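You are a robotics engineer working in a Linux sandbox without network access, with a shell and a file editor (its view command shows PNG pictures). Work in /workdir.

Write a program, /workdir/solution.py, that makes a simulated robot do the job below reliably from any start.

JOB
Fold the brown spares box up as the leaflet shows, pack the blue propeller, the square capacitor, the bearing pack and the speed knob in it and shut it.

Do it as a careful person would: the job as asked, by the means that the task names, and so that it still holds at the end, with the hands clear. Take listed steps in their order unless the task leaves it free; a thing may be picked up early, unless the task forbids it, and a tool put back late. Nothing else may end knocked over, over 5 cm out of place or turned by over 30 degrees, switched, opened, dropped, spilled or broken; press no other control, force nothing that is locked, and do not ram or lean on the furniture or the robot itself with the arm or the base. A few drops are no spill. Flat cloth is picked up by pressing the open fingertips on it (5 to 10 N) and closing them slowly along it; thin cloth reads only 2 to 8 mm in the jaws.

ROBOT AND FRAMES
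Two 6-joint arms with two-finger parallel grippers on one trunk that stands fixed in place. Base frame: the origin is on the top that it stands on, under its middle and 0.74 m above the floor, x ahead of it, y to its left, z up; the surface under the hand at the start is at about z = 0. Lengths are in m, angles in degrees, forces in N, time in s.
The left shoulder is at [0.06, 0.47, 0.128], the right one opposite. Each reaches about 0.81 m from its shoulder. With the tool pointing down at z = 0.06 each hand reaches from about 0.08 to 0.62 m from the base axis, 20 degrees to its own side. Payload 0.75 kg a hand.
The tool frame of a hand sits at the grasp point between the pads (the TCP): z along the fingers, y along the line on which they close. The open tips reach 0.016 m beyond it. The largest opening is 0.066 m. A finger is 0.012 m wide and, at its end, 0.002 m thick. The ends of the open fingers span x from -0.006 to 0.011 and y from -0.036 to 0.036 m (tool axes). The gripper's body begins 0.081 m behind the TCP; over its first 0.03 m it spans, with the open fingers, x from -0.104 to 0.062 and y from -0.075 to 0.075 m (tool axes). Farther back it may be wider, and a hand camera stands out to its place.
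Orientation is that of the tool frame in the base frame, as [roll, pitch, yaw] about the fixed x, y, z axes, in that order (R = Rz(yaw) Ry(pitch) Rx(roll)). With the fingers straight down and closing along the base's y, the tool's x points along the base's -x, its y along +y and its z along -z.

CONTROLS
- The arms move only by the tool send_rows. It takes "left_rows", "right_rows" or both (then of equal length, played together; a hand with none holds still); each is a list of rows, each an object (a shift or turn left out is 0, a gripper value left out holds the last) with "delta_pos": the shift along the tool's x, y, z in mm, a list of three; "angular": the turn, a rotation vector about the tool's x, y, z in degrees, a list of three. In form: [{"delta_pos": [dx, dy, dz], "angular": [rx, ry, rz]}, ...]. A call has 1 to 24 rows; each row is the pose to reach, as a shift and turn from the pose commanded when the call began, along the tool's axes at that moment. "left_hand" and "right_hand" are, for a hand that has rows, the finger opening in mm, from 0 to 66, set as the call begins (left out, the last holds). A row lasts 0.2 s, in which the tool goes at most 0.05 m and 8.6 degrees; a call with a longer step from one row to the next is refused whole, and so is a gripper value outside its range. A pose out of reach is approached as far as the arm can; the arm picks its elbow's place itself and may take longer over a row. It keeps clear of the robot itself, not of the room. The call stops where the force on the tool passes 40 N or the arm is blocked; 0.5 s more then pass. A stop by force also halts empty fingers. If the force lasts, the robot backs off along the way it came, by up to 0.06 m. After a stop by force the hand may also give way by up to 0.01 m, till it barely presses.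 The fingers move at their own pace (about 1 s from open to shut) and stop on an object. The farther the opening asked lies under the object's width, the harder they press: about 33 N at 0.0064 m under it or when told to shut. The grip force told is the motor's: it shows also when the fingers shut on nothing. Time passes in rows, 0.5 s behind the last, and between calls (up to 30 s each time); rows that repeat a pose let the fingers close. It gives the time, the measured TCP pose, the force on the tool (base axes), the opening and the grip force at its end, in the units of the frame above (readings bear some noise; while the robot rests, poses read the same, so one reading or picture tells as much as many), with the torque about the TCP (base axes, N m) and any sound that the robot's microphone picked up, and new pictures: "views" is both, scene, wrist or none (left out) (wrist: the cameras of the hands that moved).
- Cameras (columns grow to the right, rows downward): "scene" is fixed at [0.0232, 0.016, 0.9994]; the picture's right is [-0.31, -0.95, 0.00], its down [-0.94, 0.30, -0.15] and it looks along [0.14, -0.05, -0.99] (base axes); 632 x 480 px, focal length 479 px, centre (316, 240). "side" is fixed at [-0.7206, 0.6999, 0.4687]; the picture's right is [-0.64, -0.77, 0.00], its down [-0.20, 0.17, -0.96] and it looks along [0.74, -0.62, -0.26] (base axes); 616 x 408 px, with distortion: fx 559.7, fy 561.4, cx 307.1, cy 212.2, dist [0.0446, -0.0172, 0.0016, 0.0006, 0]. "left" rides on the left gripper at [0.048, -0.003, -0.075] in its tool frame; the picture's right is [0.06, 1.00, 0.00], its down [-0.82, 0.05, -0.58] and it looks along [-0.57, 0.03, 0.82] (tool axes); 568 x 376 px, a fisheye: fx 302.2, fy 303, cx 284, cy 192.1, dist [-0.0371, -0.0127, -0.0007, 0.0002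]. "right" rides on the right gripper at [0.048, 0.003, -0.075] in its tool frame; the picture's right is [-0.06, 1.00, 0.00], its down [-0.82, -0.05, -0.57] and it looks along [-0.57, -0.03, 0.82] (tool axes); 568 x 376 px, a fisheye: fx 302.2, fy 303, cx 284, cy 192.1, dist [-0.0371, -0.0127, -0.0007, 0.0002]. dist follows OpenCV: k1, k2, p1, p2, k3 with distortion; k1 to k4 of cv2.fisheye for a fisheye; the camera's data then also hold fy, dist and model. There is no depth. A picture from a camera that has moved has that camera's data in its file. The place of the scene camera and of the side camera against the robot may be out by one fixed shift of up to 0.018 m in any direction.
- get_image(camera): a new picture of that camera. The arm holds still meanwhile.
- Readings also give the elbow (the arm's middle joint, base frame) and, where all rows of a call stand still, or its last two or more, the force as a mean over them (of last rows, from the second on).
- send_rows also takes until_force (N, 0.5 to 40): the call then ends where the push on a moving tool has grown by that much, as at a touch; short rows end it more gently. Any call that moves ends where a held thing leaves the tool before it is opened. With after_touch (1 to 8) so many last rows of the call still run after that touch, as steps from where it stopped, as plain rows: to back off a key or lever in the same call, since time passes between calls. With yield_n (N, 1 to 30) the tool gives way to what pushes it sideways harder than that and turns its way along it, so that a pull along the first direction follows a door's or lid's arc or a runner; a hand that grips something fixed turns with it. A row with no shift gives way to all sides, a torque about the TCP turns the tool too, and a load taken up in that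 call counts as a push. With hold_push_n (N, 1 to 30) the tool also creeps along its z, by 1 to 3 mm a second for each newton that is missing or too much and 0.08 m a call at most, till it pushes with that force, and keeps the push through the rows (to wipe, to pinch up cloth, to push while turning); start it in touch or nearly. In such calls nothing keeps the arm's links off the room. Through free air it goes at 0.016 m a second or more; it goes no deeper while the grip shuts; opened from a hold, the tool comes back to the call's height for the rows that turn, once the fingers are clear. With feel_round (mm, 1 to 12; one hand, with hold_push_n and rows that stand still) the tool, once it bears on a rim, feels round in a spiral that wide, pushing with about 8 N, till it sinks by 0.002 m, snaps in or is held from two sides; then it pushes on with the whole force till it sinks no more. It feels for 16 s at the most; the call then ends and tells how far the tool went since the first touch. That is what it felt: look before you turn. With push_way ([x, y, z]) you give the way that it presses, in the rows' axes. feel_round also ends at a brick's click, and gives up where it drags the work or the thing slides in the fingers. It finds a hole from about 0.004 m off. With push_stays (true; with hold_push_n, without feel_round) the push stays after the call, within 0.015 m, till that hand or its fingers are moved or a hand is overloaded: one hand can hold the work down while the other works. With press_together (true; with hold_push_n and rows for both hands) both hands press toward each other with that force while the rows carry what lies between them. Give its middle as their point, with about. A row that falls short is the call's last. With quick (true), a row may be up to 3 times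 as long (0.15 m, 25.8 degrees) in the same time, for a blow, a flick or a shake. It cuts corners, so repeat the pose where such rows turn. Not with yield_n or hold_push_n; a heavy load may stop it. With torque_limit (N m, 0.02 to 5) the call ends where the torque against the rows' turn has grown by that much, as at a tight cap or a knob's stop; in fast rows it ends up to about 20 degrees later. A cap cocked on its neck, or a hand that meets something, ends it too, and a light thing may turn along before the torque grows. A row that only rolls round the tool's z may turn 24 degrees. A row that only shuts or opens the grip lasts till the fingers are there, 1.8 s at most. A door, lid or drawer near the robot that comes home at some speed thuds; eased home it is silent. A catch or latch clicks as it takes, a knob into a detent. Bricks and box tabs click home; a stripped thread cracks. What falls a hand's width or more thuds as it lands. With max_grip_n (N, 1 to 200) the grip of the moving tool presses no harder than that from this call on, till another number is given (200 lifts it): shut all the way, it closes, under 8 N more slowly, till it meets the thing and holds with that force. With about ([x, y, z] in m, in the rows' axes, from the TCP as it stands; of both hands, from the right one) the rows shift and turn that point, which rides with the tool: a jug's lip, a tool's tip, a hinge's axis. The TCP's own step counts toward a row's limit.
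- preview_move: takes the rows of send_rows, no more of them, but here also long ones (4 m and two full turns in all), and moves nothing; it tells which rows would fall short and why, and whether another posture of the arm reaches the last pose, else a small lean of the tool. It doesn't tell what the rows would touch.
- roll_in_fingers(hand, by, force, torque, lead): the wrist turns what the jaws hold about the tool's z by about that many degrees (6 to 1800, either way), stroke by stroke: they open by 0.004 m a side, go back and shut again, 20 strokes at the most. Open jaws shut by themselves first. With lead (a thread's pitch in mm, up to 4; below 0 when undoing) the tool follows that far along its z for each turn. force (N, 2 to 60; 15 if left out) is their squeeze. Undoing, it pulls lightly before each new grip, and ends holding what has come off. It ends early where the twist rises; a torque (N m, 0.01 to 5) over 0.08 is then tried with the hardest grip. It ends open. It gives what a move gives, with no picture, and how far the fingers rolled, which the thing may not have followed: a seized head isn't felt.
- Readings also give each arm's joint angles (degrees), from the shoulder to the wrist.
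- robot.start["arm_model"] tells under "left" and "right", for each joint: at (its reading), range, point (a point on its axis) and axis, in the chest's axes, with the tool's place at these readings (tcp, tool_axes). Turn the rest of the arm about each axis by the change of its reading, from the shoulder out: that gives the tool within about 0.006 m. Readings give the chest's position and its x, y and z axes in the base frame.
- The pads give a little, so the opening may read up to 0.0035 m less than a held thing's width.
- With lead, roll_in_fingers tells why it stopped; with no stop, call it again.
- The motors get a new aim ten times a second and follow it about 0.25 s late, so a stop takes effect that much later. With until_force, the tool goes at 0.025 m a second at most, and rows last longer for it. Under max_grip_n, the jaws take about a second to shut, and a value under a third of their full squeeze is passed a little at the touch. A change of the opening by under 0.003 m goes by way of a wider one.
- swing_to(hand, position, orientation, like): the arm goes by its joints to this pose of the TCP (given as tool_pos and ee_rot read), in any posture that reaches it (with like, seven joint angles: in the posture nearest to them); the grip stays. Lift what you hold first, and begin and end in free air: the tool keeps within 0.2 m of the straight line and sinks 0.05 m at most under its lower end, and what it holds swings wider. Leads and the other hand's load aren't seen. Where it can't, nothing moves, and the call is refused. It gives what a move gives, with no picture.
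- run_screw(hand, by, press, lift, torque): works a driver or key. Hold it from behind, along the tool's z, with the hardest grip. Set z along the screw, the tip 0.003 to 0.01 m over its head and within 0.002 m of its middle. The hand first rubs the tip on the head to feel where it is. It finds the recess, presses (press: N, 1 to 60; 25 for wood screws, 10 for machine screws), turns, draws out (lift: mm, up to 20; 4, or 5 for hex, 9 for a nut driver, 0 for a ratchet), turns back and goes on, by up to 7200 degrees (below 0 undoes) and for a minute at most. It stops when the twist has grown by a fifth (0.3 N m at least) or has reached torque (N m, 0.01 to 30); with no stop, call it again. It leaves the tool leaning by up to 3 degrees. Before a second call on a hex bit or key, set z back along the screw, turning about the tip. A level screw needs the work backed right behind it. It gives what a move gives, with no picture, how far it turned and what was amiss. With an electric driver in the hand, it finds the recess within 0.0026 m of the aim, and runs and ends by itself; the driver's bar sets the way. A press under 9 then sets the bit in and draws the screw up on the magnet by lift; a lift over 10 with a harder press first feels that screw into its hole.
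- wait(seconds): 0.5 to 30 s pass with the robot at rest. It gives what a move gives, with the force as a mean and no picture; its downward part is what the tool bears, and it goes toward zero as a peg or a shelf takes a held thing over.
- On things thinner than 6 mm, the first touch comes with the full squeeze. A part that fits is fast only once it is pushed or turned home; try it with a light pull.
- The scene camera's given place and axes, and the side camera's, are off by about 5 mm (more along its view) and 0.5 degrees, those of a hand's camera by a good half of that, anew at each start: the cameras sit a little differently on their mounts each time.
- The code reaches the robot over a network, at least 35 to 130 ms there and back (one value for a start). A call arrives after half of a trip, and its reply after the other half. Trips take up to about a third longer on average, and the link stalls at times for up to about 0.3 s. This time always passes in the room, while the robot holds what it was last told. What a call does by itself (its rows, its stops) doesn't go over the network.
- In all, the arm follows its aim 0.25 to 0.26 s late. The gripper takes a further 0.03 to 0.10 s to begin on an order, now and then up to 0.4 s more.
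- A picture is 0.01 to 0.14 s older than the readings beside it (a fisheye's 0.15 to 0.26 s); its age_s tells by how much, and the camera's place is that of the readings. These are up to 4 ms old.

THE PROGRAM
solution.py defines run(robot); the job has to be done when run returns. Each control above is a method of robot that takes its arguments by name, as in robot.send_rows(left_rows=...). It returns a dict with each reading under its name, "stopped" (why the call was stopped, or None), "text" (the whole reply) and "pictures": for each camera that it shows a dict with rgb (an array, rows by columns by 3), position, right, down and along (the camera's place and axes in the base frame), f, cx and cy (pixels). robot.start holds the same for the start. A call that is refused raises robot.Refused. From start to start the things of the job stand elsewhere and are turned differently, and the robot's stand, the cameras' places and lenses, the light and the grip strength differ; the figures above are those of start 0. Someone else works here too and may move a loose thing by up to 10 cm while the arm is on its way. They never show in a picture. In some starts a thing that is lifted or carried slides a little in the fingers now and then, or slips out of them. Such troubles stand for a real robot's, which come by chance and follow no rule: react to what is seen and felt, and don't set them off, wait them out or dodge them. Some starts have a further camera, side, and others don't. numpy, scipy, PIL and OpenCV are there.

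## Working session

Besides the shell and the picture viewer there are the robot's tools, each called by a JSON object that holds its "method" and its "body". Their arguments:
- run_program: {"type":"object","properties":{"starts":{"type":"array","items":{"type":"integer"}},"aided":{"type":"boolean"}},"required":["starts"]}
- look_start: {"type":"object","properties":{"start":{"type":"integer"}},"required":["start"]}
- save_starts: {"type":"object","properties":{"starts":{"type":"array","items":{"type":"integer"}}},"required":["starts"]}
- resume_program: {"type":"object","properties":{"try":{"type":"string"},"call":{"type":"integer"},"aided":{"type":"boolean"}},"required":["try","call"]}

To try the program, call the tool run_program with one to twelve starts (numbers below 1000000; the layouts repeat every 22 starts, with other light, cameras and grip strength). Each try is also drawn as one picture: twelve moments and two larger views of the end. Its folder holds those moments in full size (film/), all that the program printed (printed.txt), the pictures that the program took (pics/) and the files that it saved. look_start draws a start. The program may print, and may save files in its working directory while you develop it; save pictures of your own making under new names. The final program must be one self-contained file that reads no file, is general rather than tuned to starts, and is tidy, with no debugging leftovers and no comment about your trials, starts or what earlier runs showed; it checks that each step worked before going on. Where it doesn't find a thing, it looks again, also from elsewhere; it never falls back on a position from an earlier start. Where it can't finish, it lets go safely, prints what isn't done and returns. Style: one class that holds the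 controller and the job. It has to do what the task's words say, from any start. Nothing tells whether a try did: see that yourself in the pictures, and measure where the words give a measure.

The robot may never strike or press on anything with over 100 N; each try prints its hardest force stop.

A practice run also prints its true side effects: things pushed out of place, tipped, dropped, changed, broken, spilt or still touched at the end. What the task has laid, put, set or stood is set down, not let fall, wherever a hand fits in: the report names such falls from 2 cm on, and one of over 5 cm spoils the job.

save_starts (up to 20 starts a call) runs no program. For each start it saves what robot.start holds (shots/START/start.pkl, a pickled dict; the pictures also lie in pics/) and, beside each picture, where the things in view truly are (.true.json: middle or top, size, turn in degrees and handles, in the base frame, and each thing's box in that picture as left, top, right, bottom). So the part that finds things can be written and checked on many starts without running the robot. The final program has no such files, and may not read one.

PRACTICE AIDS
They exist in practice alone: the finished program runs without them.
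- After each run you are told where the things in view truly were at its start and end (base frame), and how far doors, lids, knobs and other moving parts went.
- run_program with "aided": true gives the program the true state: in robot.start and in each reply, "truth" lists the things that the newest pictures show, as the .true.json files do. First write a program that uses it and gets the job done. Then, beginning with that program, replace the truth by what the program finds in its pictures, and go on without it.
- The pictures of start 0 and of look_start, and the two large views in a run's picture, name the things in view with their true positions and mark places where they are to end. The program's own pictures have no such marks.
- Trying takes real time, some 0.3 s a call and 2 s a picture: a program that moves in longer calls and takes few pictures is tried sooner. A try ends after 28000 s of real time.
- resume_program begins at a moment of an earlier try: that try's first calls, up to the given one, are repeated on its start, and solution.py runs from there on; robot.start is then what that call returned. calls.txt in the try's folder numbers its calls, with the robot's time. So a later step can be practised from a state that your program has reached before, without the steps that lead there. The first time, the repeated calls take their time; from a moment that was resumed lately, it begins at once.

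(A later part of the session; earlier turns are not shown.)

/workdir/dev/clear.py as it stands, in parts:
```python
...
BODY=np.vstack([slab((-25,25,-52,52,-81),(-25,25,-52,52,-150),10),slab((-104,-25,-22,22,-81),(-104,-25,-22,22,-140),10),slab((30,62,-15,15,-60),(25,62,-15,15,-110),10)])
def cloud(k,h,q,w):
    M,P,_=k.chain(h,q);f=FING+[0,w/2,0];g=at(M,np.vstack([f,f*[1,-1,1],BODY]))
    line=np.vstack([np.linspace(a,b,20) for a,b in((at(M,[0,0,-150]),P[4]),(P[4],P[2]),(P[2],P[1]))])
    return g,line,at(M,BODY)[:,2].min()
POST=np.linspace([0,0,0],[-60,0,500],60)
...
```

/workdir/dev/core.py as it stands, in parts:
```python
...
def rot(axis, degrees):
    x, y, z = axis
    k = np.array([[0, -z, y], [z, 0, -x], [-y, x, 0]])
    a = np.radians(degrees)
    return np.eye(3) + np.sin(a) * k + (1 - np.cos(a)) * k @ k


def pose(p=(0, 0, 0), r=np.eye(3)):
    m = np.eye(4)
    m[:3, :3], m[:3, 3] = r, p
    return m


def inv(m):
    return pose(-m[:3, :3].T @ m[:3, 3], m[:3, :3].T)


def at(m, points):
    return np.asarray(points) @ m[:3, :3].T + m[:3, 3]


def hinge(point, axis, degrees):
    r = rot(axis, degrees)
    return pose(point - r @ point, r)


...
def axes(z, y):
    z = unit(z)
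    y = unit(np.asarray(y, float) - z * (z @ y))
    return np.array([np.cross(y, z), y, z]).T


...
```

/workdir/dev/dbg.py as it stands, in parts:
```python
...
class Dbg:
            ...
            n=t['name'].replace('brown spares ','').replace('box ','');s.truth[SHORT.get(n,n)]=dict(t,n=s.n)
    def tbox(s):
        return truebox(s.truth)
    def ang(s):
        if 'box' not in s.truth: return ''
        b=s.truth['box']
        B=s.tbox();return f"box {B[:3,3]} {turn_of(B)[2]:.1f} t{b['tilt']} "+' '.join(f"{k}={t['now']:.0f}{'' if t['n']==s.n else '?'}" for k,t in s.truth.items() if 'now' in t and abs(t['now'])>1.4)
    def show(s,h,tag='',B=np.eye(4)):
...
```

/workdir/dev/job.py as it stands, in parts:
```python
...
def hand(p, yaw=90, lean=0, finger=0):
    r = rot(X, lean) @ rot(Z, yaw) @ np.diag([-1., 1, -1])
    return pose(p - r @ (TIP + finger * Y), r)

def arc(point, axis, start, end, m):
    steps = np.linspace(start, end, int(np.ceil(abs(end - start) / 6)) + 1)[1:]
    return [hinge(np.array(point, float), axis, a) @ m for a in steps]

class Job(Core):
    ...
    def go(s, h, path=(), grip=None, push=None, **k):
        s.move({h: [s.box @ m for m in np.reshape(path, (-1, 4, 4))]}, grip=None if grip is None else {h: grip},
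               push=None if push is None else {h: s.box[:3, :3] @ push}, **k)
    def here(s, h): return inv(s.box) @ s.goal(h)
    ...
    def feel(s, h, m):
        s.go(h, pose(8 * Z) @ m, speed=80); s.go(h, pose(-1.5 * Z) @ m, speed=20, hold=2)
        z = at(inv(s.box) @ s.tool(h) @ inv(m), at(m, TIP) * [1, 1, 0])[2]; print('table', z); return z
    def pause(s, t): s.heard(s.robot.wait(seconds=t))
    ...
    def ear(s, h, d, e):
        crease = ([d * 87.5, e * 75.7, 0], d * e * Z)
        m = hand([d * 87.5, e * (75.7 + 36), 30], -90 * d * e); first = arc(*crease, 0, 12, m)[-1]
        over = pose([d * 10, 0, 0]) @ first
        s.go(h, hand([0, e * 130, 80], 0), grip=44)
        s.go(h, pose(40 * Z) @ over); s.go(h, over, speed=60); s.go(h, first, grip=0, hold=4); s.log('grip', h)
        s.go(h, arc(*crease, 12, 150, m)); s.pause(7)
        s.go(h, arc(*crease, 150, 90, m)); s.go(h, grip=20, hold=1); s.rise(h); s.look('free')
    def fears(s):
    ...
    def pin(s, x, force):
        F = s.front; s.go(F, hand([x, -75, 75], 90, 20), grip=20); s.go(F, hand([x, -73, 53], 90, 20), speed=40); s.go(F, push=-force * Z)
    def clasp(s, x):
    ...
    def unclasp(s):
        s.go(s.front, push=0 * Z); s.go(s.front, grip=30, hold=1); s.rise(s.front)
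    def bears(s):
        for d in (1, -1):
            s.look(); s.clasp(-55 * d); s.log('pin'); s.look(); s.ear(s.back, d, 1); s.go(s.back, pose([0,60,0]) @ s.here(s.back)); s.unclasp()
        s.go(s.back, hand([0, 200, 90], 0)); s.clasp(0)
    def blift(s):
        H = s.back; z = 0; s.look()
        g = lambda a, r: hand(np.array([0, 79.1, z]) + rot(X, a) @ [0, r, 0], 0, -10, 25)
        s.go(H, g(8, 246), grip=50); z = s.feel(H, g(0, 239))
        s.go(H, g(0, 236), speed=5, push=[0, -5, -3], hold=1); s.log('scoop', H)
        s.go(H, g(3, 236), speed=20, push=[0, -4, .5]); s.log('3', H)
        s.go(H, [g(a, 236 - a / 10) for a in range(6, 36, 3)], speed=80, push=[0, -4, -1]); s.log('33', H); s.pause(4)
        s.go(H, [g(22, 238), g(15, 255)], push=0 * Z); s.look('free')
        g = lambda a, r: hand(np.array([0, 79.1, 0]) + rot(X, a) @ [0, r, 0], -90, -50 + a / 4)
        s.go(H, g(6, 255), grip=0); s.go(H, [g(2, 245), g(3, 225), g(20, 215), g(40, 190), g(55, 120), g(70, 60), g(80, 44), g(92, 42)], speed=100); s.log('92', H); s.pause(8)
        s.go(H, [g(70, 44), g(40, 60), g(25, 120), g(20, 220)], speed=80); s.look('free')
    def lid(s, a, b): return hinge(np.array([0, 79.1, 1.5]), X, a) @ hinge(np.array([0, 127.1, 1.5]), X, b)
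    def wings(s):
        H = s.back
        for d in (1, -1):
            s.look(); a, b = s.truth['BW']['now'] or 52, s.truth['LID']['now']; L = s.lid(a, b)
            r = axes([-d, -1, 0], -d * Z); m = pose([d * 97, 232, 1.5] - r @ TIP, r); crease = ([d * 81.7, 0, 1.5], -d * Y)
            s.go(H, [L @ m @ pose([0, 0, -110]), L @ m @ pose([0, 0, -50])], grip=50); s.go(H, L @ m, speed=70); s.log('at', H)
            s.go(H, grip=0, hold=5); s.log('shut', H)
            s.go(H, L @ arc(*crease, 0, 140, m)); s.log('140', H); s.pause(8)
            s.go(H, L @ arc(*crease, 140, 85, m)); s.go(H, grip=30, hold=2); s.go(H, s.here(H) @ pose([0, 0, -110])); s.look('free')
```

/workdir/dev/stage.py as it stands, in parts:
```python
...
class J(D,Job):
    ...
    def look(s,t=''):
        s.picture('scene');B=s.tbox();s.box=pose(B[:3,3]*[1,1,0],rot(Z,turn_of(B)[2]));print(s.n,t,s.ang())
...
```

```bash
cd /workdir && tools/o | sed 's/ RFE=\(89\|90\)//; s/ LFE=\(89\|90\)//'
```

```text
== 035_start2
157  box [185.9  -9.7  -1. ] -1.0 t0 RFE=88 FW=14 RS=83 LS=83
165 t=239 b0 r tip [   4.  -106.9   79.6] err [ 0.7 -1.7 -1.3] F [-1.3 -3.4 -0.6] w 55.9 box [185.8  -9.4  -1. ] -1.0 t0 IW=3 WT=4 FW=87 RS=83 LS=83
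172 t=247 b130 r tip [  3.7 -61.7  25.5] err [ 0.4 -0.1 -1.8] F [-0.7 -5.9  3.2] w 38.7 box [185.9  -9.3  -1. ] -1.0 t0 IW=34 RFE=92 WT=98 FW=90 RS=91 LFE=92 LS=92
175 t=249 b142 r tip [  3.2 -63.6  20.3] err [-0.1  0.7 -1.1] F [-0.1  0.3  5.4] w 33.6 box [186.   -9.2  -1. ] -1.1 t0 IW=43 RFE=92 WT=99 FW=91 RS=91 LFE=92 LS=91
   TEXT 176 ['stopped in row 3 (right hand): the held thing left the tool; the commanded pose is now the measured one'] [-0.6, 2.2, 3.6] [-1.1, -0.6, 2.2]
179 t=251 b154 r tip [  3.6 -67.4  16.1] err [ 0.3  0.2 -0.6] F [0.5 3.9 4.6] w 27.0 box [186.   -9.5  -1. ] -1.0 t0 IW=55 RFE=91 WT=98 FW=90 RS=91 LFE=91 LS=91
182 t=253 low r tip [  3.6 -67.1  11. ] err [0.3 0.8 0.4] F [0.7 2.8 9. ] w 27.4 box [186.   -9.4  -1. ] -1.0 t0 IW=58 WT=98 FW=90 RS=91 LS=91
185 t=255 clamp r tip [  3.6 -72.2  12.8] err [0.3 2.7 3.2] F [0.2 4.9 0.6] w 16.5 box [186.   -9.5  -1. ] -0.9 t0 IW=94 WT=76 FW=89 RS=88 LS=88
188 t=262 6s r tip [  3.7 -75.7  12.8] err [ 0.4 -0.7  3.2] F [-0.1  1.2  1.8] w 8.5 box [186.1  -9.4  -1. ] -0.9 t0 IW=110 WT=70 FW=90 RS=88 LS=88
191 t=264 open r tip [  3.8 -75.6  12.7] err [ 0.5 -0.7  3.1] F [-0.4 -0.8  0.3] w 39.4 box [186.1  -9.4  -1. ] -0.9 t0 IW=104 WT=75 FW=90 RS=88 LS=88
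195 t=268 free r tip [  3.6 -74.8  90.2] err [ 0.3  0.2 -0.4] F [ 0.  -0.9 -1.9] w 39.4 box [186.2  -8.    0. ] -0.8 t0 IW=103 WT=76 FW=90 RS=88 LS=88
== DONE roll at call 195
   TEXT 199 ['heard: click, click'] [-1.1, 3.2, -0.6] [1.8, 0.1, 30.8]
201 t=276 seat r tip [  1.4 -70.   53.8] err [ 1.4  0.1 -0.9] F [ 1.8  0.1 30.8] w 19.6 box [186.3  -8.    0. ] -0.9 t0 IW=99 WT=80 FW=90 RS=89 LS=89
== DONE seat at call 202
203  box [186.  -8.   0.] -1.0 t0 IW=99 WT=80 FW=90 RS=89 LS=89
209 t=286 pin r tip [-52.7 -77.8  33.1] err [-0.7 -2.  -2.3] F [ 0.1  0.1 13. ] w 8.5 box [185.5 -10.    0. ] -0.4 t0 IW=100 WT=80 FW=90 RS=89? LS=89
210  box [185.5 -10.    0. ] -0.4 t0 IW=100 WT=80 FW=90 RS=89? LS=89
216 t=294 grip l tip [ 82.1 109.5  28.5] err [ 1.4  1.8 -2.1] F [ 4.1 -4.7  0.5] w 1.9 box [185.5 -10.1   0. ] -0.3 t0 IW=100 WT=80 FW=90 RS=89 LS=89 RBE=13
222 free box [184.6  -8.9   0. ] 0.3 t0 IW=100 WT=80 FW=90 RS=90 LS=89 RBE=88
227  box [185.   -9.2   0. ] 0.0 t0 IW=99 WT=80 FW=90 RS=90? LS=89 RBE=88
233 t=324 pin r tip [ 59.  -78.   32.1] err [ 0.7 -2.2 -1.7] F [-0.6 -1.2 14.6] w 8.5 box [184.7 -10.1   0. ] 0.3 t0 IW=100 WT=80 FW=90 RS=90 LS=89? RBE=88
234  box [184.7 -10.1   0. ] 0.3 t0 IW=100 WT=80 FW=90 RS=90 LS=89? RBE=88
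240 t=332 grip l tip [-76.7 115.3  28.7] err [ 2.6  1.2 -1.9] F [-0.6  5.  -0.7] w 1.9 box [184.5 -10.2   0. ] 0.3 t0 IW=100 WT=80 FW=90 RS=90 LS=89 LBE=10 RBE=88?
246 free box [183.9  -9.8   0. ] 0.3 t0 IW=100 WT=80 FW=90 RS=89 LS=89 LBE=87 RBE=88
== DONE bears at call 255
256  box [183.7 -10.5   0. ] 0.4 t0 IW=100 WT=80 FW=90 RS=89 LS=89 LBE=87? RBE=88?
table 0.43523835265654043
262 t=369 scoop l tip [  2.4 293.7   4.9] err [-0.9  3.1 -0.4] F [-3.3 13.  13.5] w 51.4 box [183.7 -10.5   0. ] 0.4 t0 IW=100 WT=80 FW=90 RS=89 LS=89 LBE=87? RBE=88?
265 t=371 3 l tip [  3.5 287.9  18.2] err [ 0.2 -2.4  0.5] F [-0.3  1.3 -4.3] w 49.9 box [183.7 -10.5   0. ] 0.4 t0 IW=100 WT=80 FW=90 RS=89 LS=89 LBE=87? RBE=88?
268 t=374 33 l tip [  2.3 248.7 131.5] err [-1.  -1.  -0.6] F [-1.4  3.7 -1.6] w 49.9 box [183.6 -10.5   0. ] 0.4 t0 IW=100 WT=80 FW=90 RS=89 LS=89 LBE=87? RBE=88
271 free box [183.5 -10.4   0. ] 0.5 t0 IW=100 WT=80 FW=90 RS=89 LS=89 LBE=87? RBE=88?
   TEXT 272 ["left hand out of reach, approached as far as the arm can: row 10 (row 10: the arm would meet the robot's body; short by 0.002 m and 8.0 degrees)"] [-0.2, -1.6, 2.8] [0.9, 0.5, 16.7]
3, 225), g(20, 215), g(40, 190), g(55, 120), g(70, 60), g(80, 44), g(92, 42)], speed=100); s.log('92', H); s.pause(8)
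    ~~~~^^^^^^^^^^^^^^^^^^^^^^
  File "/workdir/dev/job.py", line 15, in go
    s.move({h: [s.box @ m for m in np.reshape(path, (-1, 4, 4))]}, grip=None if grip is None else {h: grip},
    ~~~~~~^^^^^^^^^^^^^^^^^^^^^^^^^^^^^^^^^^^^^^^^^^^^^^^^^^^^^^^^^^^^^^^^^^^^^^^^^^^^^^^^^^^^^^^^^^^^^^^^^^
           push=None if push is None else {h: s.box[:3, :3] @ push}, **k)
           ^^^^^^^^^^^^^^^^^^^^^^^^^^^^^^^^^^^^^^^^^^^^^^^^^^^^^^^^^^^^^^
  File "/workdir/dev/core.py", line 219, in move
    raise Trouble(stop or "a pose was out of reach")
core.Trouble: a pose was out of reach

03:36:45
```

```bash
cd /workdir && python3 - <<'E'
p='dev/job.py';s=open(p).read()
a=s.index("    def blift(s):");b=s.index("    def lid(s, a, b)")
s=s[:a]+'''    def blift(s):
        H = s.back; z = 0; s.look()
        g = lambda a, r, dz=0: hand(np.array([0, 79.1, z + dz]) + rot(X, a) @ [0, r, 0], 0, -10, 25)
        s.go(H, g(8, 246), grip=50); z = s.feel(H, g(0, 241))
        s.go(H, [g(0, 241, 1.4), g(0, 236, 1.4), g(0, 234, 1)], speed=8); s.log('edge', H)
        s.go(H, g(0, 235), push=[0, -4, -3], hold=1); s.log('scoop', H)
        s.go(H, g(3, 236), speed=20, push=[0, -4, .5]); s.log('3', H)
        s.go(H, [g(a, 236 - a / 10) for a in range(6, 48, 3)], speed=80, push=[0, -4, -1]); s.log('45', H); s.pause(4)
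        s.go(H, [g(32, 234), g(22, 238), g(15, 255)], push=0 * Z); s.look('free')
    def bwall(s):
        H = s.back
        g = lambda a, r: hand(np.array([0, 79.1, 0]) + rot(X, a) @ [0, r, 0], 0, -38, 25)
        s.go(H, g(7, 255), grip=50); s.go(H, [g(7, 225)] + [g(a, 225 - a / 2) for a in range(20, 105, 10)], speed=100); s.log('100', H); s.pause(8)
        s.go(H, [g(70, 190), g(50, 205), g(45, 260)], speed=100); s.look('free')
'''+s[b:]
s+='''    def flap(s):
        H = s.back; s.look(); a, b = s.truth['BW']['now'] or 52, s.truth['LID']['now']
        m = hand([0, 296, 1.5], 0, -90); at_ = lambda a, f: s.lid(a, b) @ hinge(np.array([0, 275, 1.5]), X, f) @ m
        s.go(H, at_(a, 0) @ pose(-60 * Z), grip=50); s.go(H, at_(a, 0), speed=70); s.go(H, grip=0, hold=4); s.log('shut', H)
        path = [at_(a - (a - 30) * t, 100 * t) for t in np.linspace(0, 1, 12)]
        s.go(H, path); s.log('100', H); s.pause(7); s.go(H, at_(a - 5, 60)); s.go(H, grip=30, hold=2); s.go(H, s.here(H) @ pose(-50 * Z)); s.look('free')
'''
open(p,'w').write(s)
p='dev/dbg.py';s=open(p).read()
s=s.replace("if 'now' in t and abs(t['now'])>1.4)","if 'now' in t and abs(t['now'])>1.4 and (abs(t['now']-89.5)>1.6 or k in('BW','LID','FL','LW','RW')))")
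open(p,'w').write(s)
E
tools/s "'blift','bwall','wings','flap',after='bears'"
```

```text
dry ok
```

{"method": "resume_program", "body": {"try": "035_start2", "call": 255, "aided": true}}

```text
start 2: the program ran to its end; ended at 386 s after 20 calls; force stops 0; side effects: spares box front is still touched; spares box inner is still touched; picture: runs/036_start2/film.png
truly, at the start (base frame, m): brown spares box middle [0.233, -0.007, 0.002], turned -15.0 degrees; blue propeller middle [0.119, -0.202, 0.011], turned 91.0 degrees; brown spares box inside top [0.233, -0.006, 0.003], turned -15.0 degrees; square capacitor middle [0.235, -0.353, 0.009], turned -11.0 degrees; bearing pack middle [0.166, -0.294, 0.009], turned 126.0 degrees; speed knob middle [0.279, -0.294, 0.009], turned 113.0 degrees; brown spares box lid flap middle [0.307, 0.278, 0.002], turned to 0.0 degrees (shut 90.0, open 0.0); brown spares box inner wall middle [0.193, -0.16, 0.002], turned to -0.0 degrees (shut 90.0, open 0.0); brown spares box right front ear middle [0.313, -0.137, 0.002], turned to -0.0 degrees (shut 90.0, open 0.0); brown spares box wall top middle [0.2, -0.134, 0.002], turned to -0.0 degrees (shut 90.0, open 0.0); brown spares box front wall middle [0.206, -0.107, 0.002], turned to -0.0 degrees (shut 90.0, open 0.0); brown spares box lid middle [0.283, 0.188, 0.002], turned to -0.0 degrees (shut 90.0, open 0.0); brown spares box right lid wing middle [0.381, 0.165, 0.002], turned to 0.0 degrees (shut 90.0, open 0.0); brown spares box left lid wing middle [0.187, 0.216, 0.002], turned to 0.0 degrees (shut 90.0, open 0.0)
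truly, at the end (base frame, m): brown spares box middle [0.183, -0.01, 0.002], turned 0.0 degrees; blue propeller middle [0.329, -0.391, 0.015], turned 89.0 degrees; brown spares box inside top [0.183, -0.009, 0.003], turned 0.0 degrees; square capacitor middle [0.298, -0.423, 0.009], turned -16.0 degrees; bearing pack middle [0.169, -0.297, 0.009], turned 127.0 degrees; speed knob middle [0.279, -0.294, 0.009], turned 113.0 degrees; brown spares box wall top middle [0.184, -0.086, 0.05], turned to 80.2 degrees (shut 90.0, open 0.0); brown spares box inner wall middle [0.184, -0.083, 0.027], turned to 100.3 degrees (shut 90.0, open 0.0); brown spares box front wall middle [0.184, -0.09, 0.026], turned to 89.7 degrees (shut 90.0, open 0.0); brown spares box right front ear middle [0.242, -0.086, 0.026], turned to 89.6 degrees (shut 90.0, open 0.0); brown spares box left front ear middle [0.126, -0.087, 0.026], turned to 89.6 degrees (shut 90.0, open 0.0); brown spares box lid flap middle [0.181, 0.284, 0.002], turned to 0.3 degrees (shut 90.0, open 0.0); brown spares box right side middle [0.27, -0.01, 0.026], turned to 89.4 degrees (shut 90.0, open 0.0); brown spares box left side middle [0.097, -0.011, 0.026], turned to 89.2 degrees (shut 90.0, open 0.0); brown spares box lid middle [0.182, 0.191, 0.002], turned to 0.1 degrees (shut 90.0, open 0.0); brown spares box right back ear middle [0.242, 0.067, 0.026], turned to 87.8 degrees (shut 90.0, open 0.0)
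truly, parts that move: brown spares box lid flap turns from 90 (shut) to 0 (open) degrees: 0 at the start, 0 to 0.3 on the way, 0.3 at the end; brown spares box inner wall turns from 90 (shut) to 0 (open) degrees: -0 at the start, -0 to 110.3 on the way, 100.3 at the end; brown spares box right front ear turns from 90 (shut) to 0 (open) degrees: -0 at the start, -0 to 107.4 on the way, 89.6 at the end; brown spares box wall top turns from 90 (shut) to 0 (open) degrees: -0 at the start, -0 to 98.7 on the way, 80.2 at the end; brown spares box front wall turns from 90 (shut) to 0 (open) degrees: -0 at the start, -0 to 92.2 on the way, 89.7 at the end; brown spares box lid turns from 90 (shut) to 0 (open) degrees: -0 at the start, -0 to 0.1 on the way, 0.1 at the end; brown spares box right lid wing turns from 90 (shut) to 0 (open) degrees: 0 at the start, 0 to 0.4 on the way, 0.4 at the end; brown spares box left lid wing turns from 90 (shut) to 0 (open) degrees: 0 at the start, 0 to 0.2 on the way, 0.2 at the end
```

```bash
cd /workdir && tools/o | sed 's/ IW=100.\?//; s/ WT=80.\?//; s/ .BE=8[78]?\?//g'
```

```text
== 036_start2
256  box [183.7 -10.5   0. ] 0.4 t0WT=80
table 0.3182520367174624
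262 t=370 edge l tip [  2.7 294.8   4.9] err [-0.6  6.2 -1.3] F [-4.  12.5 12.2] w 51.2 box [183.7 -10.5   0. ] 0.4 t0WT=80
265 t=372 scoop l tip [  2.8 294.8   4.9] err [-0.5  5.2 -0.3] F [-2.6 10.1 21.7] w 51.4 box [183.7 -10.5   0. ] 0.4 t0WT=80
268 t=373 3 l tip [  5.2 288.8  18.8] err [ 1.9 -1.5  1.2] F [ 0.4  0.7 -4.1] w 49.9 box [183.6 -10.5   0. ] 0.4 t0WT=80
271 t=377 45 l tip [  1.5 216.3 167.2] err [-1.8 -2.  -1.8] F [-1.3  4.  -2. ] w 49.9 box [183.6 -10.4   0. ] 0.4 t0WT=80
274 free box [183.5 -10.4   0. ] 0.5 t0WT=80
== DONE blift at call 274
   TEXT 275 ["left hand out of reach, approached as far as the arm can: row 4 (row 4: the arm would meet the robot's body; short by 0.003 m and 3.0 degrees)"] [0.6, 1.2, 10.0] [0.3, -0.1, 16.0]
=50); s.go(H, [g(7, 225)] + [g(a, 225 - a / 2) for a in range(20, 105, 10)], speed=100); s.log('100', H); s.pause(8)
    ~~~~^^^^^^^^^^^^^^^^^^^^^^^
  File "/workdir/dev/job.py", line 15, in go
    s.move({h: [s.box @ m for m in np.reshape(path, (-1, 4, 4))]}, grip=None if grip is None else {h: grip},
    ~~~~~~^^^^^^^^^^^^^^^^^^^^^^^^^^^^^^^^^^^^^^^^^^^^^^^^^^^^^^^^^^^^^^^^^^^^^^^^^^^^^^^^^^^^^^^^^^^^^^^^^^
           push=None if push is None else {h: s.box[:3, :3] @ push}, **k)
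           ^^^^^^^^^^^^^^^^^^^^^^^^^^^^^^^^^^^^^^^^^^^^^^^^^^^^^^^^^^^^^^
  File "/workdir/dev/core.py", line 219, in move
    raise Trouble(stop or "a pose was out of reach")
core.Trouble: a pose was out of reach

03:40:52
```

```bash
cd /workdir && python3 - <<'E'
p='dev/job.py';s=open(p).read()
a=s.index("    def blift(s):");b=s.index("    def lid(s, a, b)")
s=s[:a]+'''    def bwall(s):
        F, H = s.front, s.back; s.look(); m = s.here(F)
        g = lambda a, r: hand(np.array([0, 79.1, 0]) + rot(X, a) @ [0, r, 0], 0, -35, 30)
        s.go(H, [hand([0, 250, 170], 0, -10), hand([0, 325, 150], 0, -20, 30)], grip=60)
        s.go(F, arc([0, -80.7, 0], X, 0, 17, m), spin=15); s.log('tilt')
        s.go(H, [hand([0, 322, 95], 0, -25, 30), g(22, 218)], speed=80); s.log('under', H)
        s.go(F, arc([0, -80.7, 0], X, 17, 0, m), spin=15); s.log('down')
        s.go(H, [g(a, 222 - a / 3) for a in range(30, 105, 10)], speed=100); s.log('100', H); s.pause(8)
        s.go(H, [g(70, 200), g(50, 210), g(47, 260)], speed=100); s.look('free')
'''+s[b:]
open(p,'w').write(s)
p='dev/clear.py';s=open(p).read()
s=s.replace("return g,line,at(M,BODY)[:,2].min()","return g,line,min(at(M,BODY)[:,2].min(),np.linalg.norm(P[4]-P[1])-180)")
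open(p,'w').write(s)
E
tools/s "'bwall','wings','flap',after='bears'"
```

```text
dry ok
```

{"method": "resume_program", "body": {"try": "035_start2", "call": 255, "aided": true}}

```text
start 2: the program ran to its end; ended at 453 s after 55 calls; force stops 0; side effects: spares box front is still touched; spares box inner is still touched; spares box flap is still touched; picture: runs/037_start2/film.png
truly, at the start (base frame, m): brown spares box middle [0.233, -0.007, 0.002], turned -15.0 degrees; blue propeller middle [0.119, -0.202, 0.011], turned 91.0 degrees; brown spares box inside top [0.233, -0.006, 0.003], turned -15.0 degrees; square capacitor middle [0.235, -0.353, 0.009], turned -11.0 degrees; bearing pack middle [0.166, -0.294, 0.009], turned 126.0 degrees; speed knob middle [0.279, -0.294, 0.009], turned 113.0 degrees; brown spares box lid flap middle [0.307, 0.278, 0.002], turned to 0.0 degrees (shut 90.0, open 0.0); brown spares box inner wall middle [0.193, -0.16, 0.002], turned to -0.0 degrees (shut 90.0, open 0.0); brown spares box right front ear middle [0.313, -0.137, 0.002], turned to -0.0 degrees (shut 90.0, open 0.0); brown spares box wall top middle [0.2, -0.134, 0.002], turned to -0.0 degrees (shut 90.0, open 0.0); brown spares box front wall middle [0.206, -0.107, 0.002], turned to -0.0 degrees (shut 90.0, open 0.0); brown spares box lid middle [0.283, 0.188, 0.002], turned to -0.0 degrees (shut 90.0, open 0.0); brown spares box right lid wing middle [0.381, 0.165, 0.002], turned to 0.0 degrees (shut 90.0, open 0.0); brown spares box left lid wing middle [0.187, 0.216, 0.002], turned to 0.0 degrees (shut 90.0, open 0.0)
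truly, at the end (base frame, m): brown spares box middle [0.179, -0.008, 0.002], turned 3.0 degrees; blue propeller middle [0.329, -0.391, 0.015], turned 89.0 degrees; brown spares box inside top [0.179, -0.006, 0.003], turned 3.0 degrees; square capacitor middle [0.298, -0.423, 0.009], turned -16.0 degrees; bearing pack middle [0.169, -0.297, 0.009], turned 127.0 degrees; speed knob middle [0.279, -0.294, 0.009], turned 113.0 degrees; brown spares box wall top middle [0.183, -0.084, 0.05], turned to 80.3 degrees (shut 90.0, open 0.0); brown spares box lid flap middle [0.166, 0.242, 0.118], turned to 1.1 degrees (shut 90.0, open 0.0); brown spares box inner wall middle [0.183, -0.08, 0.027], turned to 100.2 degrees (shut 90.0, open 0.0); brown spares box front wall middle [0.183, -0.087, 0.026], turned to 89.6 degrees (shut 90.0, open 0.0); brown spares box right front ear middle [0.241, -0.081, 0.026], turned to 89.6 degrees (shut 90.0, open 0.0); brown spares box left front ear middle [0.125, -0.086, 0.026], turned to 89.6 degrees (shut 90.0, open 0.0); brown spares box lid middle [0.17, 0.173, 0.054], turned to 40.4 degrees (shut 90.0, open 0.0); brown spares box right side middle [0.266, -0.003, 0.026], turned to 89.3 degrees (shut 90.0, open 0.0); brown spares box left side middle [0.092, -0.012, 0.026], turned to 89.1 degrees (shut 90.0, open 0.0); brown spares box left lid wing middle [0.086, 0.159, 0.069], turned to 81.9 degrees (shut 90.0, open 0.0)
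truly, parts that move: brown spares box lid flap turns from 90 (shut) to 0 (open) degrees: 0 at the start, -22 to 2.6 on the way, 1.1 at the end; brown spares box inner wall turns from 90 (shut) to 0 (open) degrees: -0 at the start, -0 to 100.3 on the way, 100.2 at the end; brown spares box right front ear turns from 90 (shut) to 0 (open) degrees: -0 at the start, -0 to 89.6 on the way, 89.6 at the end; brown spares box wall top turns from 90 (shut) to 0 (open) degrees: -0 at the start, -0 to 80.3 on the way, 80.3 at the end; brown spares box front wall turns from 90 (shut) to 0 (open) degrees: -0 at the start, -0 to 90.5 on the way, 89.6 at the end; brown spares box lid turns from 90 (shut) to 0 (open) degrees: -0 at the start, -0.4 to 96.2 on the way, 40.4 at the end; brown spares box right lid wing turns from 90 (shut) to 0 (open) degrees: 0 at the start, -1.1 to 137.2 on the way, 81.2 at the end; brown spares box left lid wing turns from 90 (shut) to 0 (open) degrees: 0 at the start, -0.5 to 138.6 on the way, 81.9 at the end
```

```bash
cd /workdir && tools/o | sed 's/ IW=100?\?//; s/ WT=80?\?//; s/ .BE=8[78]?\?//g'
```

```text
== 037_start2
256  box [183.7 -10.5   0. ] 0.4 t0
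260 t=367 tilt r tip [  2.6 -86.8  32.5] err [-0.8 -1.4 -2.3] F [1.  5.3 7.5] w 8.5 box [182.8 -15.1  22.4] 1.0 t17
263 t=370 under l tip [  3.7 259.6  98. ] err [ 0.4  2.6 -1.4] F [0.5 0.8 2.9] w 59.8 box [182.8 -15.3  22.5] 1.0 t17
266 t=372 down r tip [  2.9 -77.7  33. ] err [-0.5 -2.7 -1.6] F [-1.4 -7.7 13.4] w 8.5 box [183.4 -12.6   0. ] 0.5 t0 FL=2 LID=11
269 t=376 100 l tip [  3.4  23.8 199.2] err [ 0.1  1.6 -4.3] F [-1.5  5.4 -2.2] w 60.0 box [183.4 -12.3   0. ] 0.7 t0 FL=3 LID=94
272 free box [183.4 -12.    0. ] 0.6 t0 FL=2 LID=51
== DONE bwall at call 272
273  box [183.4 -12.    0. ] 0.6 t0 FL=2 LID=51
277 t=392 at l tip [100.  193.7  80.3] err [ 0.3  1.1 -0.6] F [ 4.8 -2.2 -1.5] w 49.9 box [183.3 -11.8   0. ] 0.7 t0 FL=2 LID=51
280 t=395 shut l tip [ 98.6 192.   80.7] err [-1.1 -0.6 -0.2] F [ 3.5 -3.1 -0.1] w 2.1 box [183.3 -11.8   0. ] 0.7 t0 LID=45
283 t=401 140 l tip [ 71.9 188.8  85.8] err [ 4.1  5.2 -2.4] F [ 5.3 -3.8 -0.2] w 1.9 box [181.2  -9.9   0. ] 2.1 t0 FL=-22 LID=47 RW=137
288 free box [181.5  -9.7   0. ] 1.8 t0 FL=-10 LID=48? RW=81
289  box [181.5  -9.7   0. ] 1.8 t0 FL=-10 LID=48? RW=81
293 t=422 at l tip [-99.9 197.5  76.3] err [-0.1  1.8 -2. ] F [-0.9 -0.1  2.2] w 49.9 box [181.5  -9.7   0. ] 1.8 t0 FL=-10 LID=48 RW=81?
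296 t=424 shut l tip [-99.2 196.3  75.7] err [ 0.6  0.7 -2.6] F [-0.1 -1.8  1.2] w 2.2 box [181.4  -9.6   0. ] 1.7 t0 FL=-10 LID=44 RW=81?
299 t=430 140 l tip [-65.9 186.8  84.5] err [ 1.9 -0.2 -1.5] F [ 1.7 -3.2  1.7] w 2.2 box [179.2  -8.1   0. ] 3.2 t0 FL=-10 LID=43 RW=81? LW=138
304 free box [179.2  -7.7   0. ] 3.0 t0 FL=-10 LID=45? RW=81? LW=82
== DONE wings at call 304
305  box [179.2  -7.7   0. ] 3.0 t0 FL=-10 LID=45? RW=81? LW=82
310 t=453 shut l tip [  2.5 248.5 118.1] err [-0.8  0.5 -2.2] F [ 0.8 -0.   1.9] w 1.9 box [179.3  -7.7   0. ] 2.9 t0 LID=40 RW=81? LW=82
s.go(H, s.here(H) @ pose(-50 * Z)); s.look('free')
    ~~~~^^^^^^^^^
  File "/workdir/dev/job.py", line 15, in go
    s.move({h: [s.box @ m for m in np.reshape(path, (-1, 4, 4))]}, grip=None if grip is None else {h: grip},
    ~~~~~~^^^^^^^^^^^^^^^^^^^^^^^^^^^^^^^^^^^^^^^^^^^^^^^^^^^^^^^^^^^^^^^^^^^^^^^^^^^^^^^^^^^^^^^^^^^^^^^^^^
           push=None if push is None else {h: s.box[:3, :3] @ push}, **k)
           ^^^^^^^^^^^^^^^^^^^^^^^^^^^^^^^^^^^^^^^^^^^^^^^^^^^^^^^^^^^^^^
  File "/workdir/dev/core.py", line 194, in move
    raise Trouble(f"the {h} hand cannot reach {m[:3, 3].round()} {new.round()}")
core.Trouble: the left hand cannot reach [174. 153. 180.] [ 74.  23.  77.  -9. 125.  73.]

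03:43:52
```

```bash
cd /workdir
python3 - <<'E'
p='dev/job.py';s=open(p).read()
s=s.replace("m = hand([d * 87.5, e * (75.7 + 36), 30], -90 * d * e)","m = hand([d * 87, e * (75.7 + 43), 33], -90 * d * e)")
s=s.replace("arc(*crease, 12, 150, m)); s.pause(7)","arc(*crease, 12, 159, m)); s.log('159', h); s.pause(8)").replace("arc(*crease, 150, 90, m)","arc(*crease, 159, 96, m)").replace("hold=4); s.log('grip', h)","hold=4)")
s=s.replace("s.go(F, hand([x, -75, 75], 90, 20), grip=20); s.go(F, hand([x, -73, 53], 90, 20), speed=40)","s.go(F, hand([x, -72, 75], 90), grip=20); s.go(F, hand([x, -72, 53], 90), speed=40)")
s=s.replace("s.log('pin'); ","").replace("axes([-d, -1, 0], -d * Z)","axes([-d, -.65, 0], -d * Z)").replace("100 * t) for","85 * t) for")
open(p,'w').write(s)
p='dev/dbg.py';s=open(p).read()
s=s.replace('''    def tbox(s):''','''        T=s.truth
        if all(T.get(k,{}).get('n')==s.n for k in('box','LID')) and T.get('BW',{}).get('n')!=s.n and 'pivot' in T['LID']:
            p=at(inv(s.tbox()),np.ravel(T['LID']['pivot'])*1000);T['BW']=dict(now=np.degrees(np.arctan2(p[2]-1.5,p[1]-79.1)),n=s.n)
    def tbox(s):''')
open(p,'w').write(s)
E
tools/s "'seat','bears','bwall','wings','flap',after='roll'"
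```

```text
CLOSE arms/post/table [ 16.3  74.8 107.4] [('bears', 109), ('ear', 60)]
CLOSE arms/post/table [ 18.   84.1 107.4] [('bears', 109), ('ear', 61)]
           push=None if push is None else {h: s.box[:3, :3] @ push}, **k)
           ^^^^^^^^^^^^^^^^^^^^^^^^^^^^^^^^^^^^^^^^^^^^^^^^^^^^^^^^^^^^^^
  File "/workdir/dev/core.py", line 194, in move
    raise Trouble(f"the {h} hand cannot reach {m[:3, 3].round()} {new.round()}")
core.Trouble: the left hand cannot reach [395. 189. 174.] [ 22.  43.  56.  52. 128.  12.]
```

```bash
cd /workdir && python3 - <<'E'
p='dev/job.py';s=open(p).read()
s=s.replace("axes([-d, -.65, 0], -d * Z)","axes([-d, -.75, 0], -d * Z)").replace("L @ m @ pose([0, 0, -110]), L @ m @ pose([0, 0, -50])","L @ pose([0, 0, 70]) @ m @ pose([0, 0, -60]), L @ m @ pose([0, 0, -50])").replace("[d * 97, 232, 1.5]","[d * 101, 240, 1.5]").replace("; s.log('at', H)","").replace("pose([0, 0, -110])); s.look","pose([0, 0, -70])); s.look")
open(p,'w').write(s)
E
tools/s "'seat','bears','bwall','wings','flap',after='roll'"
```

```text
CLOSE arms/post/table [ 16.3  74.8 107.4] [('bears', 109), ('ear', 60)]
CLOSE arms/post/table [ 18.   84.1 107.4] [('bears', 109), ('ear', 61)]
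dry ok
```

{"method": "resume_program", "body": {"try": "035_start2", "call": 195, "aided": true}}

```text
start 2: the program ran to its end; ended at 392 s after 76 calls; force stops 0; side effects: spares box front is still touched; spares box inner is still touched; picture: runs/038_start2/film.png
truly, at the start (base frame, m): brown spares box middle [0.233, -0.007, 0.002], turned -15.0 degrees; blue propeller middle [0.119, -0.202, 0.011], turned 91.0 degrees; brown spares box inside top [0.233, -0.006, 0.003], turned -15.0 degrees; square capacitor middle [0.235, -0.353, 0.009], turned -11.0 degrees; bearing pack middle [0.166, -0.294, 0.009], turned 126.0 degrees; speed knob middle [0.279, -0.294, 0.009], turned 113.0 degrees; brown spares box lid flap middle [0.307, 0.278, 0.002], turned to 0.0 degrees (shut 90.0, open 0.0); brown spares box inner wall middle [0.193, -0.16, 0.002], turned to -0.0 degrees (shut 90.0, open 0.0); brown spares box right front ear middle [0.313, -0.137, 0.002], turned to -0.0 degrees (shut 90.0, open 0.0); brown spares box wall top middle [0.2, -0.134, 0.002], turned to -0.0 degrees (shut 90.0, open 0.0); brown spares box front wall middle [0.206, -0.107, 0.002], turned to -0.0 degrees (shut 90.0, open 0.0); brown spares box lid middle [0.283, 0.188, 0.002], turned to -0.0 degrees (shut 90.0, open 0.0); brown spares box right lid wing middle [0.381, 0.165, 0.002], turned to 0.0 degrees (shut 90.0, open 0.0); brown spares box left lid wing middle [0.187, 0.216, 0.002], turned to 0.0 degrees (shut 90.0, open 0.0)
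truly, at the end (base frame, m): brown spares box middle [0.182, -0.011, 0.002], turned 2.0 degrees; blue propeller middle [0.329, -0.391, 0.015], turned 89.0 degrees; brown spares box inside top [0.182, -0.01, 0.003], turned 2.0 degrees; square capacitor middle [0.298, -0.423, 0.009], turned -16.0 degrees; bearing pack middle [0.169, -0.297, 0.009], turned 127.0 degrees; speed knob middle [0.279, -0.294, 0.009], turned 113.0 degrees; brown spares box wall top middle [0.184, -0.086, 0.05], turned to 88.2 degrees (shut 90.0, open 0.0); brown spares box inner wall middle [0.184, -0.084, 0.026], turned to 92.4 degrees (shut 90.0, open 0.0); brown spares box front wall middle [0.184, -0.09, 0.026], turned to 90.4 degrees (shut 90.0, open 0.0); brown spares box right front ear middle [0.241, -0.085, 0.026], turned to 89.9 degrees (shut 90.0, open 0.0); brown spares box left front ear middle [0.126, -0.089, 0.026], turned to 89.9 degrees (shut 90.0, open 0.0); brown spares box lid flap middle [0.175, 0.208, 0.146], turned to 1.5 degrees (shut 90.0, open 0.0); brown spares box right side middle [0.268, -0.009, 0.026], turned to 89.6 degrees (shut 90.0, open 0.0); brown spares box left side middle [0.095, -0.014, 0.026], turned to 89.4 degrees (shut 90.0, open 0.0); brown spares box right back ear middle [0.239, 0.064, 0.026], turned to 94.0 degrees (shut 90.0, open 0.0); brown spares box left back ear middle [0.12, 0.061, 0.026], turned to 93.3 degrees (shut 90.0, open 0.0)
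truly, parts that move: brown spares box lid flap turns from 90 (shut) to 0 (open) degrees: 0 at the start, 0 to 2.6 on the way, 1.5 at the end; brown spares box inner wall turns from 90 (shut) to 0 (open) degrees: -0 at the start, -0 to 110.3 on the way, 92.4 at the end; brown spares box right front ear turns from 90 (shut) to 0 (open) degrees: -0 at the start, -0 to 107.4 on the way, 89.9 at the end; brown spares box wall top turns from 90 (shut) to 0 (open) degrees: -0 at the start, -0 to 98.7 on the way, 88.2 at the end; brown spares box front wall turns from 90 (shut) to 0 (open) degrees: -0 at the start, -0 to 92.2 on the way, 90.4 at the end; brown spares box lid turns from 90 (shut) to 0 (open) degrees: -0 at the start, -0.4 to 95.4 on the way, 95.4 at the end; brown spares box right lid wing turns from 90 (shut) to 0 (open) degrees: 0 at the start, 0 to 0.4 on the way, 0.4 at the end; brown spares box left lid wing turns from 90 (shut) to 0 (open) degrees: 0 at the start, 0 to 0.2 on the way, 0.2 at the end
```

```bash
cd /workdir && tools/o
```

```text
== 038_start2
   TEXT 199 ['heard: click, click'] [-1.6, 3.8, -0.9] [0.6, 4.1, 29.2]
201 t=276 seat r tip [ -2.2 -68.1  51.4] err [-2.2  0.6 -2.2] F [ 0.5  4.1 29.2] w 19.3 box [186.2  -8.2   0. ] -0.9 t0 
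== DONE seat at call 202
203  box [186.2  -8.4   0. ] -0.9 t0 
208  box [185.9  -9.5   0. ] -0.6 t0 
216 t=300 159 l tip [67.6 35.  31.4] err [-6.1 -3.4 -2.2] F [-3.3  2.5 -0.8] w 1.9 box [183.3  -6.9   0. ] 1.4 t0 RBE=157
221 free box [184.7  -8.2   0. ] 0.6 t0 RBE=94
226  box [184.6  -8.3   0. ] 0.5 t0 RBE=94
231  box [184.7  -9.2   0. ] 0.4 t0 IW=92 RBE=94
239 t=340 159 l tip [-65.4  32.4  31.3] err [ 6.   0.1 -2.3] F [ 0.6  3.3 -0.5] w 1.9 box [184.9  -8.5   0. ] -0.0 t0 IW=91 LBE=156 RBE=94
244 free box [183.4  -9.3   0. ] 0.6 t0 IW=91 LBE=93 RBE=94
== DONE bears at call 253
254  box [183.   -9.1  -0. ] 0.8 t0 IW=92 LBE=93? RBE=94?
258 t=370 tilt r tip [  2.9 -87.9  32.5] err [-0.5 -1.6 -2. ] F [1.1 4.4 6.7] w 8.5 box [181.7 -14.8  22.4] 1.7 t16 IW=92 LBE=93? RBE=94
261 t=373 under l tip [  3.8 258.9  97.8] err [ 0.5  1.9 -1.6] F [0.8 0.1 2.7] w 59.8 box [181.7 -15.   22.7] 1.7 t16 IW=92 LBE=93? BW=-2 RBE=94?
264 t=375 down r tip [  3.  -78.5  32.7] err [-0.3 -2.5 -1.9] F [-1.9 -5.8 11.3] w 8.5 box [181.7 -11.3  -0. ] 1.8 t0 FL=2 IW=92 LID=11 LBE=93? BW=15 RBE=94?
267 t=379 100 l tip [  4.6  23.  200.2] err [ 1.3  0.9 -3.3] F [-1.5  5.6 -2.6] w 60.0 box [181.7 -11.5   0. ] 1.7 t0 FL=3 IW=92 LID=93 LBE=93? BW=21 RBE=94
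270 free box [181.8 -11.2   0. ] 1.7 t0 FL=2 IW=92 LID=95? LBE=93 BW=19? RBE=94
== DONE bwall at call 270
271  box [181.8 -11.2   0. ] 1.7 t0 FL=2 IW=92 LID=95? LBE=93 BW=19? RBE=94
^^^^^^^^^^^^^^^^^^^^^^^^^^^^^^^^^^^^^^^^^^^^^^^^^^^^^^^^^^^^^^^^^^^^
  File "/workdir/dev/job.py", line 15, in go
    s.move({h: [s.box @ m for m in np.reshape(path, (-1, 4, 4))]}, grip=None if grip is None else {h: grip},
    ~~~~~~^^^^^^^^^^^^^^^^^^^^^^^^^^^^^^^^^^^^^^^^^^^^^^^^^^^^^^^^^^^^^^^^^^^^^^^^^^^^^^^^^^^^^^^^^^^^^^^^^^
           push=None if push is None else {h: s.box[:3, :3] @ push}, **k)
           ^^^^^^^^^^^^^^^^^^^^^^^^^^^^^^^^^^^^^^^^^^^^^^^^^^^^^^^^^^^^^^
  File "/workdir/dev/core.py", line 194, in move
    raise Trouble(f"the {h} hand cannot reach {m[:3, 3].round()} {new.round()}")
core.Trouble: the left hand cannot reach [305.  51. 153.] [ 47.  52.  31.  34. 127.  69.]

03:47:40
```

```bash
cd /workdir && ls runs/038*/pics | grep png | tail -8 | tr '\n' ' '; ls runs/038*/film; tools/v -l 6 -c 130,60,480,360 -s 1.1 -n 3 scene
```

```text
301_scene.png 302_left.png 304_scene.png 305_right.png 307_scene.png 308_left.png 311_scene.png 312_scene.png 00_216s.png
01_241s.png
02_270s.png
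03_278s.png
04_300s.png
05_320s.png
06_326s.png
07_354s.png
08_370s.png
09_375s.png
10_392s.png
11_392s.png
/workdir/runs/038_start2 6 (660, 1155, 3)
```

View /workdir/view/a.png

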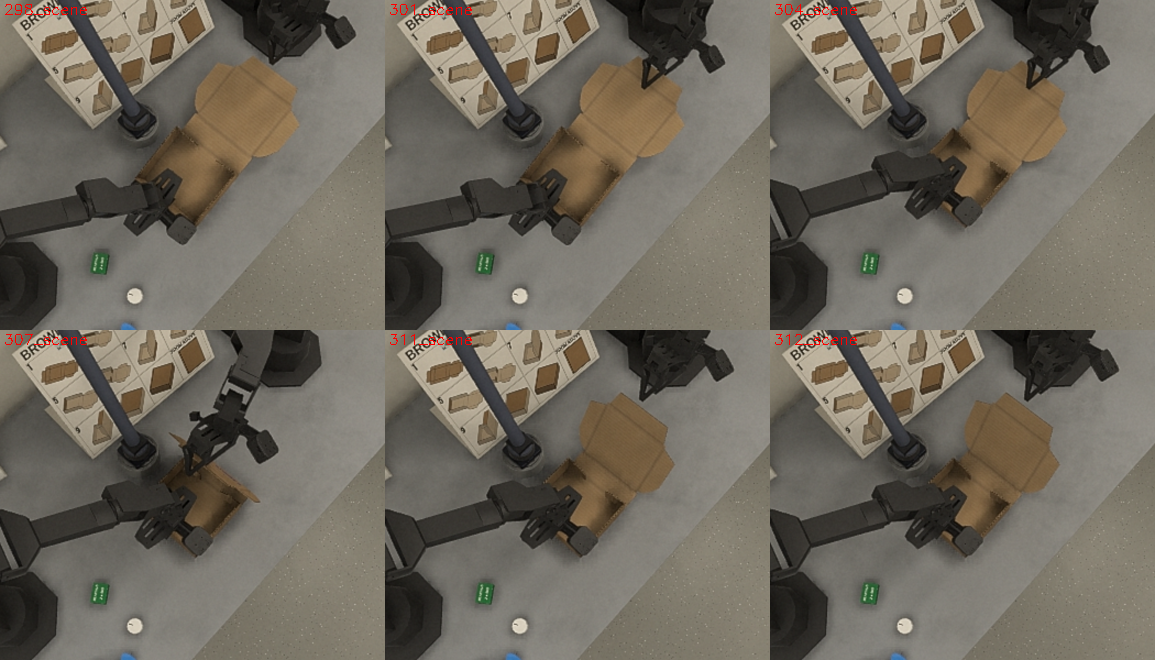

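```bash
cd /workdir && python3 - <<'E'
p='dev/job.py';s=open(p).read()
a=s.index("    def bwall(s):");b=s.index("    def lid(s, a, b)")
s=s[:a]+'''    def blift(s):
        F, H = s.front, s.back; s.look(); m = s.here(F)
        g = lambda a, r: hand(np.array([0, 79.1, 0]) + rot(X, a) @ [0, r, 0], 0, -35, 30)
        s.go(H, [hand([0, 250, 170], 0, -10), hand([0, 325, 150], 0, -20, 30)], grip=60)
        s.go(F, arc([0, -80.7, 0], X, 0, 17, m), spin=15)
        s.go(H, [hand([0, 322, 95], 0, -25, 30), g(22, 218)], speed=80)
        s.go(F, arc([0, -80.7, 0], X, 17, 0, m), spin=15)
        s.go(H, g(33, 218), speed=100); s.log('33', H)
        s.unclasp(); s.go(F, [hand([0, 30, 70], 0, 25), hand([0, 30, 5], 0, 25)], speed=80, grip=0); s.go(F, push=-22 * Z); s.look()
    def bwall(s):
        H = s.back
        g = lambda a, r, lean, f=0: hand(np.array([0, 79.1, 0]) + rot(X, a) @ [0, r, 0], 0, lean, f)
        s.go(H, g(48, 215, -35, 30), speed=100); s.log('48', H); s.pause(3); s.go(H, [g(30, 225, -35, 30), g(22, 255, -25, 30)], speed=100); s.look()
        s.go(H, g(22, 280, -20, 0), grip=0); s.go(H, [g(8, 255, -25), g(8, 225, -30), g(30, 215, -40)], speed=100); s.log('30', H)
        for k in ((50, 190, -55), (55, 140, -60), (58, 100, -60), (66, 60, -58), (80, 44, -55), (93, 42, -50)):
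            s.go(H, g(*k), speed=60); s.log(str(k), H)
        s.go(H, push=-4 * Y); s.pause(8); s.log('held', H)
        s.go(H, [g(60, 50, -58), g(42, 110, -55), g(45, 200, -45), g(50, 270, -35)], speed=100, push=0 * Z); s.look('free')
'''+s[b:]
open(p,'w').write(s)
E
tools/s "'blift','bwall',after='bears'"
```

```text
CLOSE arms/post/table [222.8 120.    0.6] [('bwall', 124)]
dry ok
```

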